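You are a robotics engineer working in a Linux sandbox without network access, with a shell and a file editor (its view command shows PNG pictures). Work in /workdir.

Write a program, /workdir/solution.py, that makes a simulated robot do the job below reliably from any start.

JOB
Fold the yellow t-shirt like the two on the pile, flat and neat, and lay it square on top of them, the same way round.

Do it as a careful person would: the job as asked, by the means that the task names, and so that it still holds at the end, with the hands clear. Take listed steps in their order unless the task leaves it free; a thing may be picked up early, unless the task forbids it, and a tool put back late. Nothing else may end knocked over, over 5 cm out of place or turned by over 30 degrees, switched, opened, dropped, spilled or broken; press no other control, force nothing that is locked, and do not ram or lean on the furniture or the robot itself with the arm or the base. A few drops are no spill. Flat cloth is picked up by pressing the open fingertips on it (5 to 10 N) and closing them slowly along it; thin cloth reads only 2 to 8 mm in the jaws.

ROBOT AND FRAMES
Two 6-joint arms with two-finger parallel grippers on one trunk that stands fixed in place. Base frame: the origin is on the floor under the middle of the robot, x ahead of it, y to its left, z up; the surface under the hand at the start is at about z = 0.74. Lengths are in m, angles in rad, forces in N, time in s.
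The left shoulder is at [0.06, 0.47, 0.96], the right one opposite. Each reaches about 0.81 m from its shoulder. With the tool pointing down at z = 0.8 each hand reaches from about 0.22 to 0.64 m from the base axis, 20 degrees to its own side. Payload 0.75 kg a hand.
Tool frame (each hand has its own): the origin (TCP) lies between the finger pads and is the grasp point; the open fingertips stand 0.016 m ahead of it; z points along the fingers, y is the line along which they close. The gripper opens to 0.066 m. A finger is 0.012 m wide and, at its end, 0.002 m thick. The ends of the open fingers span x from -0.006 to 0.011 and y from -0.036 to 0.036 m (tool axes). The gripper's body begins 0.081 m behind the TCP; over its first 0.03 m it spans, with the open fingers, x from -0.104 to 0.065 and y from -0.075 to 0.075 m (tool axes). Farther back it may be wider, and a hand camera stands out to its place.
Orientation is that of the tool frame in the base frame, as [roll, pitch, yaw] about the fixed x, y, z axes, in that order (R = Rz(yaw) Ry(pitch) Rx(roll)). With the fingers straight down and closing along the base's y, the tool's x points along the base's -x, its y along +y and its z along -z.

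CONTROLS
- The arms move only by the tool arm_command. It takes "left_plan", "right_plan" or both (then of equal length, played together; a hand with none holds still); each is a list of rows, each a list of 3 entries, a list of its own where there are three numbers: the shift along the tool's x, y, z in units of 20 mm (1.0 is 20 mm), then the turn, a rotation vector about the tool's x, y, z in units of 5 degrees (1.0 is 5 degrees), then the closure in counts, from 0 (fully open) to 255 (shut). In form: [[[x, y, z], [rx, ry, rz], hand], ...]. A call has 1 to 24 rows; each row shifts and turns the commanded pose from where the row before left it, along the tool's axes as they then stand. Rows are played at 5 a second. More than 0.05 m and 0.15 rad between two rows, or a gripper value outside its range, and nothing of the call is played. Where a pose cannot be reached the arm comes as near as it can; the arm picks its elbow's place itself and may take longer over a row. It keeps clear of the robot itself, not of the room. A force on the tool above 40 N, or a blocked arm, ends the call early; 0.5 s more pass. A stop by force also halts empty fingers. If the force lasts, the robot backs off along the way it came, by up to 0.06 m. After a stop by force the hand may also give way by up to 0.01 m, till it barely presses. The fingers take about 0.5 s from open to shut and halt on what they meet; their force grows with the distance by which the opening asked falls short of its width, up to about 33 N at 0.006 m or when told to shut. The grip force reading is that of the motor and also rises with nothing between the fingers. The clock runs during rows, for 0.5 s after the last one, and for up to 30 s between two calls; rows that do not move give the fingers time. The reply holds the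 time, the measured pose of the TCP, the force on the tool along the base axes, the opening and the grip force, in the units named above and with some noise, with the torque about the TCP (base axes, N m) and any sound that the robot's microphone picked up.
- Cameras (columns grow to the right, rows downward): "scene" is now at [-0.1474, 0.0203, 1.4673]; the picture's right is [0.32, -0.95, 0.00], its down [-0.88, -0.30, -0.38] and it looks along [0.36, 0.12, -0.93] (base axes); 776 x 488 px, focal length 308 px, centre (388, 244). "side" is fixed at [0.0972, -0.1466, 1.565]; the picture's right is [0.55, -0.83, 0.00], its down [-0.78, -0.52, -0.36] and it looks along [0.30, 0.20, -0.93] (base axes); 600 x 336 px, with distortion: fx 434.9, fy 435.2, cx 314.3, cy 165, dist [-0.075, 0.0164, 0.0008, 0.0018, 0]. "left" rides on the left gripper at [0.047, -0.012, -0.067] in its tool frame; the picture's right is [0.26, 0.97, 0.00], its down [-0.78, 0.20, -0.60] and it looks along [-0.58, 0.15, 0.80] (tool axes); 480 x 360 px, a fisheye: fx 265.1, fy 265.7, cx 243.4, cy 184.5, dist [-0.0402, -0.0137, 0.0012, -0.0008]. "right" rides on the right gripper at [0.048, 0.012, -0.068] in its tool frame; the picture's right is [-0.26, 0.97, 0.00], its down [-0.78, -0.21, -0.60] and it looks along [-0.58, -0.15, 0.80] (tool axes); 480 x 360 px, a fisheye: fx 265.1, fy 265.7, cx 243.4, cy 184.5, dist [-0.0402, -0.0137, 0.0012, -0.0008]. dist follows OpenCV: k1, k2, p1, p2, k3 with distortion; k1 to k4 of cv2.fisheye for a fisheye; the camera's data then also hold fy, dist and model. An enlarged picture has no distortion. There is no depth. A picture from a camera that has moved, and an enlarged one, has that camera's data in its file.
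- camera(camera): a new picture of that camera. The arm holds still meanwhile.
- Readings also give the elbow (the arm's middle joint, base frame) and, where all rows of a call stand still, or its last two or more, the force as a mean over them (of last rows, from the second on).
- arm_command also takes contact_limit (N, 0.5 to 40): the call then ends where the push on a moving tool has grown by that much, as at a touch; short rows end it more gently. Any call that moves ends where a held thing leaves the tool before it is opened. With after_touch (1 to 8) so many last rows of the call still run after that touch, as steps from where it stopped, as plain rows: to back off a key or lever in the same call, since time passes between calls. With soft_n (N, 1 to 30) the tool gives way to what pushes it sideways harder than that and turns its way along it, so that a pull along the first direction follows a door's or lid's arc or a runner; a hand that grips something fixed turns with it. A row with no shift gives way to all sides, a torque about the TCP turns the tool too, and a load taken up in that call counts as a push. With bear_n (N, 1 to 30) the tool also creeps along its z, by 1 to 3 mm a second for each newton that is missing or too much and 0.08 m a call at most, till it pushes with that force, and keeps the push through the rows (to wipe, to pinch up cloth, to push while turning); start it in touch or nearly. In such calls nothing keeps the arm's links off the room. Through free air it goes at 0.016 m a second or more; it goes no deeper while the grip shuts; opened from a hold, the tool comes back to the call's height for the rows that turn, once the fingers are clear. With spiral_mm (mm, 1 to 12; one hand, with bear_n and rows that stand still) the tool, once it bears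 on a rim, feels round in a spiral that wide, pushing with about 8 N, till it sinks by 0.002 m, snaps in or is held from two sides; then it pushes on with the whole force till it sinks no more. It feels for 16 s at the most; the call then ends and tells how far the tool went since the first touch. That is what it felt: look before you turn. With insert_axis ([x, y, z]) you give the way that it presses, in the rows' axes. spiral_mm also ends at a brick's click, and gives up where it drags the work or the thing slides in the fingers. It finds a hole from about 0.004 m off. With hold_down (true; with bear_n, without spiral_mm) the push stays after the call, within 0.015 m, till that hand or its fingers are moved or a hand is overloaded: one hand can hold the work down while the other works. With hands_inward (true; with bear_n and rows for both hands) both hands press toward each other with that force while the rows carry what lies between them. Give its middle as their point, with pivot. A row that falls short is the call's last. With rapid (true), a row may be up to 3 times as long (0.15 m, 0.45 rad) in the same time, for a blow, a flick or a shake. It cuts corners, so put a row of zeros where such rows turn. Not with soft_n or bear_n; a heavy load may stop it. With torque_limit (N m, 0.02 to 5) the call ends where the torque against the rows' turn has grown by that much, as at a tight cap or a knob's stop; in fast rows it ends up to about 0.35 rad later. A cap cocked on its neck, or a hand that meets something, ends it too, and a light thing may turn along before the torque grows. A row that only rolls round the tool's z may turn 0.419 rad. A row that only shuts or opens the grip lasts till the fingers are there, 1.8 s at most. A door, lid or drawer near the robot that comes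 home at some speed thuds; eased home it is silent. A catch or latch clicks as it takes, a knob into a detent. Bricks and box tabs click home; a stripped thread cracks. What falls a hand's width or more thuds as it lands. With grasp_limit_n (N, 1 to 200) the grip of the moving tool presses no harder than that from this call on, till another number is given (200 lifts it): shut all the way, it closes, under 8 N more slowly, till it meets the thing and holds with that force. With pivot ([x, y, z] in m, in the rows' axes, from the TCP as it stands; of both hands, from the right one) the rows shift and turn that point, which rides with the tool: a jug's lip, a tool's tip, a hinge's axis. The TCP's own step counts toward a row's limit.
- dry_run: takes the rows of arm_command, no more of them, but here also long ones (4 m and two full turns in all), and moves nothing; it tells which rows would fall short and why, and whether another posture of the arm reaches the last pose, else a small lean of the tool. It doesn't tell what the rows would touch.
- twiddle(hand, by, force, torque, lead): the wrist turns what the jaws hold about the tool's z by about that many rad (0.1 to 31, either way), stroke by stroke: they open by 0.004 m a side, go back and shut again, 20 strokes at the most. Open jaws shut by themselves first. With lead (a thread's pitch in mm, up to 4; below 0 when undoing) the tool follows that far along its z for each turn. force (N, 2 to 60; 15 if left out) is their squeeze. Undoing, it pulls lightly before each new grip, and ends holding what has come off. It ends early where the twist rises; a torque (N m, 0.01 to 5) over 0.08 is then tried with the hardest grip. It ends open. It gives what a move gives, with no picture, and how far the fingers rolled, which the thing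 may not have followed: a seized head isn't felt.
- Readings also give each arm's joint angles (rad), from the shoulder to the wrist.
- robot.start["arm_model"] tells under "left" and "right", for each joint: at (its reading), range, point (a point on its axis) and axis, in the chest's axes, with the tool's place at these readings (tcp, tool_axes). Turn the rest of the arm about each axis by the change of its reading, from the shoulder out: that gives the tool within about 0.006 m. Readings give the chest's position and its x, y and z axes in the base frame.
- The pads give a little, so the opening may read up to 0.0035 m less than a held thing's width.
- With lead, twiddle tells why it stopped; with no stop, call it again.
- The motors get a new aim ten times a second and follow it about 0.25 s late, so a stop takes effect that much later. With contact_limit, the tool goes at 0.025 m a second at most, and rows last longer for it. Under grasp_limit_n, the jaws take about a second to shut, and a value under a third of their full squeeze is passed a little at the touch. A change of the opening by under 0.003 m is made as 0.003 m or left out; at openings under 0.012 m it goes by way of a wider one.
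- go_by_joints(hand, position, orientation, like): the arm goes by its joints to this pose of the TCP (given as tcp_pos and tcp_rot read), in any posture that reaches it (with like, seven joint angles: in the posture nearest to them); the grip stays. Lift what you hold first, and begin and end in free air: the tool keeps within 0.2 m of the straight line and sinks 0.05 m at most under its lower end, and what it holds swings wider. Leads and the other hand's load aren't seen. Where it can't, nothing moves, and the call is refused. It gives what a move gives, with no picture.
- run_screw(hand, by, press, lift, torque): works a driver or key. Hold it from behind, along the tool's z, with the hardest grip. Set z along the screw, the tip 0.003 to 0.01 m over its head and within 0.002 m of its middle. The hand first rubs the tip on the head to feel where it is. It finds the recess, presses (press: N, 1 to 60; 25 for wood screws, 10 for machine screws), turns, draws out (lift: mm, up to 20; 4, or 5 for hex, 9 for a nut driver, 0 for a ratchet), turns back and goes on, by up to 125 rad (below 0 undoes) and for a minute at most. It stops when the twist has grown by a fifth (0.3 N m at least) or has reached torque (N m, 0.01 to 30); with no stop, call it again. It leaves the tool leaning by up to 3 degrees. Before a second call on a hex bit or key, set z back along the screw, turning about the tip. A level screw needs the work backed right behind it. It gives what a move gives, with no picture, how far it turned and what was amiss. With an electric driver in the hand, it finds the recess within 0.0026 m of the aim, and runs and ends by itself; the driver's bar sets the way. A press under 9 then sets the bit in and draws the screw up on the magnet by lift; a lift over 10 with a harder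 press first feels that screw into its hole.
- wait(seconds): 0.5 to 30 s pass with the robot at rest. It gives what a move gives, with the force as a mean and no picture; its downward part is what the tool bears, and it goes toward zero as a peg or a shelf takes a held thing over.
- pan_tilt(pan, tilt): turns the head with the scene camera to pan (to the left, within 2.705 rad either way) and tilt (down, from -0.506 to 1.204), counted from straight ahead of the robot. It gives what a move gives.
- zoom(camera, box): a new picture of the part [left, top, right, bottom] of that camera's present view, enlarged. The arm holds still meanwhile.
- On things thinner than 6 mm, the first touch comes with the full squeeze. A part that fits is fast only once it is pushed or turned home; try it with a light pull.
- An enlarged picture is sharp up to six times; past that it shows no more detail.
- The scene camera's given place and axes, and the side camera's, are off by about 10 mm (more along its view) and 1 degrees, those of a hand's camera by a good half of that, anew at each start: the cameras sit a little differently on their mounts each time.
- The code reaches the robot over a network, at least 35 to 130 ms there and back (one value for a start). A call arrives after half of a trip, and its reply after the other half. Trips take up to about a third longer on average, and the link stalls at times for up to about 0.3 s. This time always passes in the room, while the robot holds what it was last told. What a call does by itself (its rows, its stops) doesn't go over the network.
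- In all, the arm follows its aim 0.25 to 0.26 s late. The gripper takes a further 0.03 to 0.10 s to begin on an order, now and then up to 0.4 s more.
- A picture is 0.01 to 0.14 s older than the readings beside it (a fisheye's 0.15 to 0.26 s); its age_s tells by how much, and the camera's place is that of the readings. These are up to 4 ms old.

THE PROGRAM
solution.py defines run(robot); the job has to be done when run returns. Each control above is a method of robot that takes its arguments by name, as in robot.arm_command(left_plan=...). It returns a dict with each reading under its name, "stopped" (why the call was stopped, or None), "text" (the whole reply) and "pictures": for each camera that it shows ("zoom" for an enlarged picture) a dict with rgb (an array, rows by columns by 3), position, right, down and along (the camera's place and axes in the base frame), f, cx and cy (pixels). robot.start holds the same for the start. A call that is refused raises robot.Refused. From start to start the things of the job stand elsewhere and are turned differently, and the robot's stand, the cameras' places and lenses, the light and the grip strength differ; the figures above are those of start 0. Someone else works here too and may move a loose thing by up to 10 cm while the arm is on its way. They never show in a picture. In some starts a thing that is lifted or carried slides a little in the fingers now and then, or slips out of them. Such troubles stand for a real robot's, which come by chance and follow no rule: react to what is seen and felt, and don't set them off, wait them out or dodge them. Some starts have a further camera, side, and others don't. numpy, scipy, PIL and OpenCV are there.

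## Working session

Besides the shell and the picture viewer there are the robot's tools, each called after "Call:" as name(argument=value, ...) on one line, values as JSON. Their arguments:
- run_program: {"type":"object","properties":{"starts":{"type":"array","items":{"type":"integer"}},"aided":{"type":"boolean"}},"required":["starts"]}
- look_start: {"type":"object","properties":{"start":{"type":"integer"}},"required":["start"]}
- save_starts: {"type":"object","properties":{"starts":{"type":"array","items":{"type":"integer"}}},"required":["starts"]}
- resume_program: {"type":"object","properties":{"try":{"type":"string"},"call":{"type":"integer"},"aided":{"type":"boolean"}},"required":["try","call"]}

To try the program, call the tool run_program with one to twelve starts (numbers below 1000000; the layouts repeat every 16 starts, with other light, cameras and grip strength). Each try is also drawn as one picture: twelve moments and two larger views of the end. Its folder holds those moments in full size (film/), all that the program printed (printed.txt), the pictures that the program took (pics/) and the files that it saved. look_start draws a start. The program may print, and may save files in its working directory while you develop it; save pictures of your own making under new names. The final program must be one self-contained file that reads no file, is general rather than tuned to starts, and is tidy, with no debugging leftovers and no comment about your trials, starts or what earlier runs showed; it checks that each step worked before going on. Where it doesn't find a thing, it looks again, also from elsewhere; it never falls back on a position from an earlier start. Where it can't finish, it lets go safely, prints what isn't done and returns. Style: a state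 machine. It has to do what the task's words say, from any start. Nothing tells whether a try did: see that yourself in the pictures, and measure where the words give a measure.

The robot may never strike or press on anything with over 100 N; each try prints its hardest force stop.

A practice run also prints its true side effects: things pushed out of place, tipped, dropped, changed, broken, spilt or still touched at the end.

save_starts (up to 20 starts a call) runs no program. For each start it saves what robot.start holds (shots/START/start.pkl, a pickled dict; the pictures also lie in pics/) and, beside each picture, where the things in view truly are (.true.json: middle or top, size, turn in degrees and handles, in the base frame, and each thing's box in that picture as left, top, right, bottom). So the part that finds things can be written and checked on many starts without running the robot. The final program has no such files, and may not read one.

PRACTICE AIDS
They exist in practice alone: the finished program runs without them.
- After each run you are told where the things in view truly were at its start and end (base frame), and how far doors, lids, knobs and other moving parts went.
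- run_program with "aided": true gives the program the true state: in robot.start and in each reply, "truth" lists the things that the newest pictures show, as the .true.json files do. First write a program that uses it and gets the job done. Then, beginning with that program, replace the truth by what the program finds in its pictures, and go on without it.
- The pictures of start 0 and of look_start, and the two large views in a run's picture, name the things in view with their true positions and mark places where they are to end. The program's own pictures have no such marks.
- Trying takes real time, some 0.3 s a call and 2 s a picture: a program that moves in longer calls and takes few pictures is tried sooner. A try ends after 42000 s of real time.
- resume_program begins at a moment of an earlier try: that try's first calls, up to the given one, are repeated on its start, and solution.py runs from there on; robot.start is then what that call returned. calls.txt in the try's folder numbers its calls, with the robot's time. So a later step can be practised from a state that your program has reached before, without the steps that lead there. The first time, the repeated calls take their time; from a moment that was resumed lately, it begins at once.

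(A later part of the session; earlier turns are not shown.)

View /workdir/tmp/a.jpg

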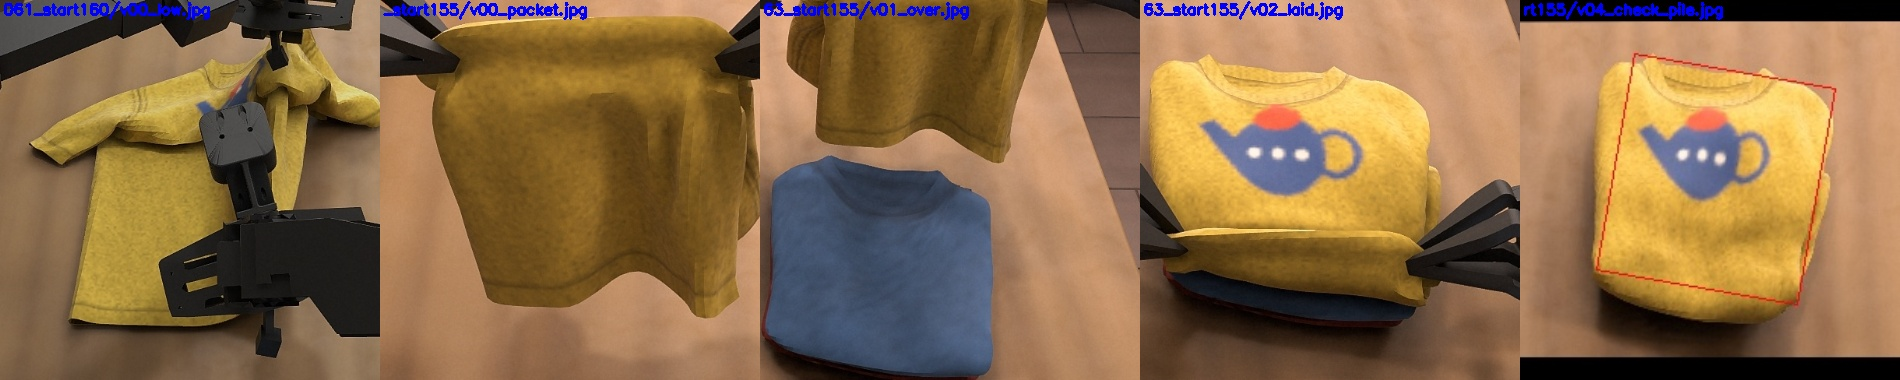

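```bash
cd /workdir; wc -l dev/src/*; cat dev/src/a_base.py
```

```text
  348 dev/src/a_base.py
  107 dev/src/b_camera.py
  121 dev/src/c_scene.py
  179 dev/src/d_shirt.py
  232 dev/src/e_plan.py
  632 dev/src/f_machine.py
   89 dev/src/z_debug.py
 1708 total
"""Spread a crumpled t-shirt, fold it like the shirts on the pile and lay it on top of them.

The shirt is hung from two far ends till it falls open, and laid face up. Both hands then take it
along one of its two long creases and lay it down in a zigzag, which tucks both sides and sleeves
under. This strip is lifted by its middle, so that it hangs folded in half, and laid on the pile.
A pile that not both hands can reach is slid nearer first, and back at the end. Each step starts
from a new picture, and each result is measured before the next step begins.
"""
import contextlib
import functools
import itertools
from collections import namedtuple

import cv2
import numpy as np
from scipy import ndimage
from scipy.optimize import least_squares
from scipy.spatial import cKDTree
from scipy.spatial.transform import Rotation
from scipy.stats import siegelslopes

HANDS = ("left", "right")
UP = np.array([0.0, 0.0, 1.0])
TABLE_Z = 0.74
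PILE_HEIGHT, PACKET_HEIGHT = 0.04, 0.032     # of the two shirts on the pile, and of a freshly folded one

# The robot.
SHOULDER = {"left": np.array([0.06, 0.47, 0.96]), "right": np.array([0.06, -0.47, 0.96])}
UPPER_ARM, FOREARM = 0.3058, 0.300
LOWEST_UPPER_ARM = np.radians(9.7)
FINGERTIP = np.array([0.002, 0.0, 0.016])       # from the TCP, tool axes
WRIST = np.array([-0.002, 0.0, -0.2157])        # from the fingertip, tool axes
FULL_OPENING = 0.066
ANY_CLOTH, TWO_LAYERS, FOUR_LAYERS = 0.0006, 0.0025, 0.0052  # the least openings at which shut fingers hold so much
DECK_X, DECK_Z = 0.175, 0.84                    # front edge and top of the robot's own deck
STEEPEST_PITCH = 0.8
FARTHEST_ROLLS = (2.0, 2.85)                    # of the forearm and of the hand
FASTEST_BEND = 0.22                             # of an elbow in one row; faster, the shoulder lags and the hand dips
# Outer points of a hand, from the fingertip in tool axes.
HAND_HULL = np.array([[x, y * side, z] for side in (-1, 1) for x, y, z in (
    (0.018, 0.030, -0.040), (-0.018, 0.030, -0.040), (0.030, 0.045, -0.070), (-0.030, 0.045, -0.070),
    (0.035, 0.075, -0.097), (-0.035, 0.075, -0.097), (0.063, 0.020, -0.076), (0.040, 0.075, -0.130),
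    (-0.080, 0.025, -0.100), (-0.125, 0.025, -0.105), (-0.125, 0.025, -0.150), (-0.045, 0.040, -0.216),
    (0.045, 0.040, -0.216))])


class StepFailed(Exception):
    """A step did not work; the state machine lets go and looks again."""


class NotFound(StepFailed):
    """Something is not in view; the state machine looks again from another pose of the head."""


class OutOfReach(StepFailed):
    """The hands cannot both take the shirt; the state machine draws it nearer with one of them."""


# ---------------------------------------------------------------- geometry

def unit(v):
    v = np.asarray(v, float)
    return v / np.linalg.norm(v)


def heading(angle):
    return np.array([np.cos(angle), np.sin(angle)])


def angle_of(v):
    return np.arctan2(v[1], v[0])


def left_of(v):
    return np.array([-v[1], v[0]])


def wrap(angle, period=2 * np.pi):
    return (angle + period / 2) % period - period / 2


def at(xy, height):
    """The point that lies so high over a place on the table."""
    return np.array([xy[0], xy[1], TABLE_Z + height])


def depth_in(polygon, points):
    """How far points lie inside a convex polygon (below zero: outside)."""
    edges = np.roll(polygon, -1, axis=0) - polygon
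    normals = np.stack([-edges[:, 1], edges[:, 0]], 1) / np.linalg.norm(edges, axis=1)[:, None]
    if (polygon.mean(0) - polygon[0]) @ normals[0] < 0:
        normals = -normals
    return (np.asarray(points)[..., :2] @ normals.T - (polygon * normals).sum(1)).min(-1)


class Frame:
    """Axes on the table: v runs from a garment's collar toward its hem, u across it."""

    def __init__(self, origin, along):
        self.origin = np.asarray(origin, float)
        self.v = unit(along)
        self.u = left_of(self.v)

    def world(self, uv):
        return self.origin + np.asarray(uv, float) @ np.array([self.u, self.v])

    def local(self, xy):
        return (np.asarray(xy)[..., :2] - self.origin) @ np.array([self.u, self.v]).T


# ---------------------------------------------------------------- reach

def tool_rotation(yaw, pitch=0.0):
    """Fingers down, closing across the heading yaw, and pitched to point along that heading."""
    return Rotation.from_euler("ZY", [yaw, np.pi - pitch])


def azimuth(hand, point):
    return angle_of(np.asarray(point)[:2] - SHOULDER[hand][:2])


def nearer_hand(xy):
    return HANDS[int(xy[1] < 0)]


def wrist_range(height):
    """How far from the shoulder's axis the wrist gets at a height over the shoulder."""
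    straight = np.sqrt(np.maximum((UPPER_ARM + FOREARM - 0.005) ** 2 - height ** 2, 0))
    drop = np.maximum(UPPER_ARM * np.sin(LOWEST_UPPER_ARM) - height, 0)
    bent = UPPER_ARM * np.cos(LOWEST_UPPER_ARM) + np.sqrt(np.maximum(FOREARM ** 2 - drop ** 2, 0))
    return np.minimum(straight, bent)


def reach_margin(hand, tip, rot):
    wrist = tip + rot.apply(WRIST) - SHOULDER[hand]
    return wrist_range(wrist[..., 2]) - np.hypot(wrist[..., 0], wrist[..., 1])


def elbow_bend(hand, tip, rot):
    way = np.linalg.norm(tip + rot.apply(WRIST) - SHOULDER[hand])
    return 2 * np.arccos(min(way / (UPPER_ARM + FOREARM), 1.0))


def longest_tilt(height):
    """The tool's tilt that reaches farthest with the hand still clear of the table."""
    return np.interp(height, [0.0, 0.02, 0.06, 0.25], [STEEPEST_PITCH, 0.9, 1.1, 1.5])


def best_margin(hand, xy, height):
    """The reach to spare at places over the table when the tool tilts as far as it may."""
    tilt = longest_tilt(height)
    wrist_height = TABLE_Z + height - WRIST[2] * np.cos(tilt) - SHOULDER[hand][2]
    limit = wrist_range(wrist_height) - WRIST[2] * np.sin(tilt)
    return limit - np.linalg.norm(np.asarray(xy) - SHOULDER[hand][:2], axis=-1)


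def within_reach(hand, tip):
    """A point that lies a little beyond a hand's reach, drawn in toward its shoulder."""
    missing = np.clip(0.003 - best_margin(hand, tip[:2], tip[2] - TABLE_Z), 0.0, 0.03)
    return tip - np.r_[missing * heading(azimuth(hand, tip)), 0.0]


def leaned(hand, tip, rot):
    """The orientation nearest to rot in which the hand reaches tip."""
    if reach_margin(hand, tip, rot) >= 0:
        return rot
    tilt = longest_tilt(tip[2] - TABLE_Z)
    goal = np.r_[heading(azimuth(hand, tip)) * np.sin(tilt), -np.cos(tilt)]
    fingers = rot.apply(UP)
    turn = unit(np.cross(fingers, goal) + 1e-9) * np.arccos(np.clip(fingers @ goal, -1, 1))
    options = Rotation.from_rotvec(np.linspace(0, 1, 41)[:, None] * turn) * rot
    reached = np.flatnonzero(reach_margin(hand, tip, options) >= 0)
    if not len(reached):
        raise StepFailed(f"the {hand} hand cannot reach {np.round(tip, 3)}")
    return options[int(reached[0])]


def swung(hand, tip, rot):
    """The least turn of rot about the vertical with which the hand reaches tip, or comes nearest to it."""
    turn = wrap(azimuth(hand, tip) - angle_of(rot.apply(UP)))
    options = Rotation.from_rotvec(np.linspace(0, turn, 41)[:, None] * UP) * rot
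    return options[int(np.minimum(reach_margin(hand, tip, options), 0.002).argmax())]


def forearm_points(hand, tip, rot):
    """Points on the forearm's axis, from the wrist to the elbow, which stands upward."""
    wrist = tip + rot.apply(WRIST)
    way = wrist - SHOULDER[hand]
    along = (UPPER_ARM ** 2 - FOREARM ** 2 + way @ way) / (2 * np.linalg.norm(way))
    rise = np.sqrt(max(UPPER_ARM ** 2 - along ** 2, 0))
    elbow = SHOULDER[hand] + along * unit(way) + rise * unit(UP - way * way[2] / (way @ way))
    return np.linspace(wrist, elbow, 16)


def untwisted(hand, tip, rot):
    """rot, turned toward straight down as far as the two rolling joints of the wrist need to keep off their ends."""
    fingers = rot.apply(UP)
    turn = unit(np.cross(fingers, -UP) + 1e-9) * np.arccos(np.clip(-fingers[2], -1, 1))
    for share in np.linspace(0, 1, 31):
        option = Rotation.from_rotvec(share * turn) * rot
        wrist, *_, elbow = forearm_points(hand, tip, option)
        along, beside = unit(wrist - elbow), np.r_[left_of(heading(azimuth(hand, wrist))), 0.0]
        bend = np.array([np.cross(beside, along), beside, along]) @ option.as_matrix()
        if abs(angle_of(bend[:, 2])) < FARTHEST_ROLLS[0] and abs(angle_of(-bend[2])) < FARTHEST_ROLLS[1]:
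            return option
    return rot


def hand_points(tip, rot):
    return tip + rot.apply(HAND_HULL)


def depth_in_deck(points):
    return np.minimum(DECK_X + 0.018 - points[..., 0], DECK_Z + 0.015 - points[..., 2]).max(-1)


def feasible(hand, tip, rot):
    """The orientation nearest to rot in which the hand reaches tip and leans clear of the robot's deck."""
    for lean in np.arange(0, 1.1, 0.03):
        option = leaned(hand, tip, untwisted(hand, tip, Rotation.from_rotvec([0, lean, 0]) * rot))
        if depth_in_deck(hand_points(tip, option)) < 0:
            return option
    raise StepFailed(f"the {hand} hand would touch the robot's deck")


def hands_gap(first, second):
    """The free distance between two hands, each given as (tip, rot), along the line between them."""
    a, b = hand_points(*first), hand_points(*second)
    line = unit((b.mean(0) - a.mean(0)) * [1, 1, 0])
    return (b @ line).min() - (a @ line).max()


def forearms_gap(poses):
    """How near a forearm's axis comes to the other hand; poses maps both hands to (tip, rot)."""
    return min(cKDTree(forearm_points(one, *poses[one])).query(hand_points(*poses[other]))[0].min()
               for one, other in (HANDS, HANDS[::-1]))


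# ---------------------------------------------------------------- arms

Waypoint = namedtuple("Waypoint", "tip rot opening", defaults=(None, None, None))


class Arms:
    """Moves both hands through fingertip waypoints and keeps track of what they were told."""

    def __init__(self, robot):
        self.robot = robot
        self.reading = robot.start
        self.offset = {hand: np.zeros(3) for hand in HANDS}
        self.aim = {hand: self.measured(hand) for hand in HANDS}

    def shift_readings(self, offsets):
        """Takes into account that the fingertips truly lie beside where they are read."""
        for hand, offset in offsets.items():
            self.offset[hand] = self.offset[hand] + np.r_[offset, 0.0]
            self.aim[hand] = self.aim[hand]._replace(tip=self.aim[hand].tip + np.r_[offset, 0.0])

    def measured(self, hand):
        rot = Rotation.from_euler("xyz", self.reading[f"{hand}_tcp_rot"])
        tip = np.array(self.reading[f"{hand}_tcp_pos"]) + rot.apply(FINGERTIP) + self.offset[hand]
        return Waypoint(tip, rot, self.reading[f"{hand}_opening"])

    def lag(self, hand):
        return self.measured(hand).tip - self.aim[hand].tip

    def height(self, hand):
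        return self.measured(hand).tip[2] - TABLE_Z

    def holds(self, hand, least=ANY_CLOTH):
        return self.aim[hand].opening < 0.001 and self.measured(hand).opening > least

    def bearing(self, hand):
        """The force with which a sinking hand bears on what is under it, beyond the friction in its joints."""
        return self.reading[f"{hand}_ft_force"][2] - 4.0

    def span(self):
        return np.linalg.norm(self.measured("left").tip - self.measured("right").tip)

    def is_twisted(self, hand):
        """Whether the forearm has rolled far round, as it does where the wrist passes through straight."""
        return abs(self.reading[f"{hand}_joint angles"][4]) > 1.3

    def go_by_joints(self, hand, goal):
        """Takes an empty hand to a waypoint in the arm's usual posture, whatever a stop has made of its aim."""
        self.reading = self.robot.go_by_joints(
            hand=hand, position=(goal.tip - self.offset[hand] - goal.rot.apply(FINGERTIP)).tolist(),
            orientation=goal.rot.as_euler("xyz").tolist(), like=self.robot.start[f"{hand}_joint angles"])
        self.aim[hand] = goal._replace(opening=self.aim[hand].opening)
        log("   by joints", hand, self.lag(hand), self.reading["stopped"], self.reading[f"{hand}_joint angles"])  #D

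    def move(self, routes, speed=0.24):
        """Routes maps hands to equally many waypoints; what a waypoint leaves out is kept."""
        last = {hand: self.aim[hand] for hand in routes}
        steps = []
        for targets in zip(*routes.values()):
            goal = {hand: Waypoint(*(old if new is None else new for old, new in zip(last[hand], target)))
                    for hand, target in zip(routes, targets)}
            steps += self._between(last, goal, speed * 0.2)
            last = goal
        last = {hand: self.aim[hand] for hand in routes}
        rows = []
        for step in steps:
            goal = {}
            for hand, (tip, rot, opening) in step.items():
                tip = within_reach(hand, tip - self.offset[hand])
                goal[hand] = Waypoint(tip + self.offset[hand], feasible(hand, tip, rot), opening)
            bending = max(abs(elbow_bend(hand, *goal[hand][:2]) - elbow_bend(hand, *last[hand][:2])) for hand in goal)
            rows += self._between(last, goal, 0.0485, bending / FASTEST_BEND)
            last = goal
        for first in range(0, len(rows), 24):
            self._play(rows[first:first + 24])

    @staticmethod
    def _between(start, goal, longest, fewest=1):
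        turns = {hand: (start[hand].rot.inv() * goal[hand].rot).as_rotvec() for hand in goal}
        count = max(fewest, 1)
        for hand, turn in turns.items():
            way = np.linalg.norm(goal[hand].tip - start[hand].tip)
            angle = np.linalg.norm(turn)
            count = max(count, (way + 0.016 * angle) / 0.0495, way / longest - 1e-6, angle / 0.147)
        count = int(np.ceil(count))
        return [{hand: Waypoint(start[hand].tip + (goal[hand].tip - start[hand].tip) * share,
                                start[hand].rot * Rotation.from_rotvec(turn * share), goal[hand].opening)
                 for hand, turn in turns.items()} for share in np.arange(1, count + 1) / count]

    def _play(self, rows):
        plans = {}
        for hand in rows[0]:
            plan, old = [], self.aim[hand]
            for new in (row[hand] for row in rows):
                shift = new.tip - new.rot.apply(FINGERTIP) - old.tip + old.rot.apply(FINGERTIP)
                closure = np.clip(255 * (1 - new.opening / FULL_OPENING), 0, 255)
                plan.append([(old.rot.inv().apply(shift) / 0.02).tolist(),
                             ((old.rot.inv() * new.rot).as_rotvec() / np.radians(5)).tolist(), int(closure)])
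                old = new
            plans[f"{hand}_plan"] = plan
        self.reading = self.robot.arm_command(**plans)
        self.aim.update(rows[-1])
        log_move(self, rows)  #D
        missing = max(np.linalg.norm(self.lag(hand)) for hand in rows[0])
        if self.reading["stopped"] or "short by" in self.reading["text"] or missing > 0.05:
            log("   TEXT", [l for l in self.reading["text"].splitlines() if not l.startswith(("left", "right_", "right j", "chest", "head")) or "reach" in l])  #D
            for hand in rows[0]:
                reached = self.measured(hand)
                self.aim[hand] = reached if reached.opening > 0.009 else reached._replace(opening=self.aim[hand].opening)
            if self.reading["stopped"] or missing > 0.025:
                raise StepFailed(self.reading["stopped"] or "a hand fell short of its way")
```

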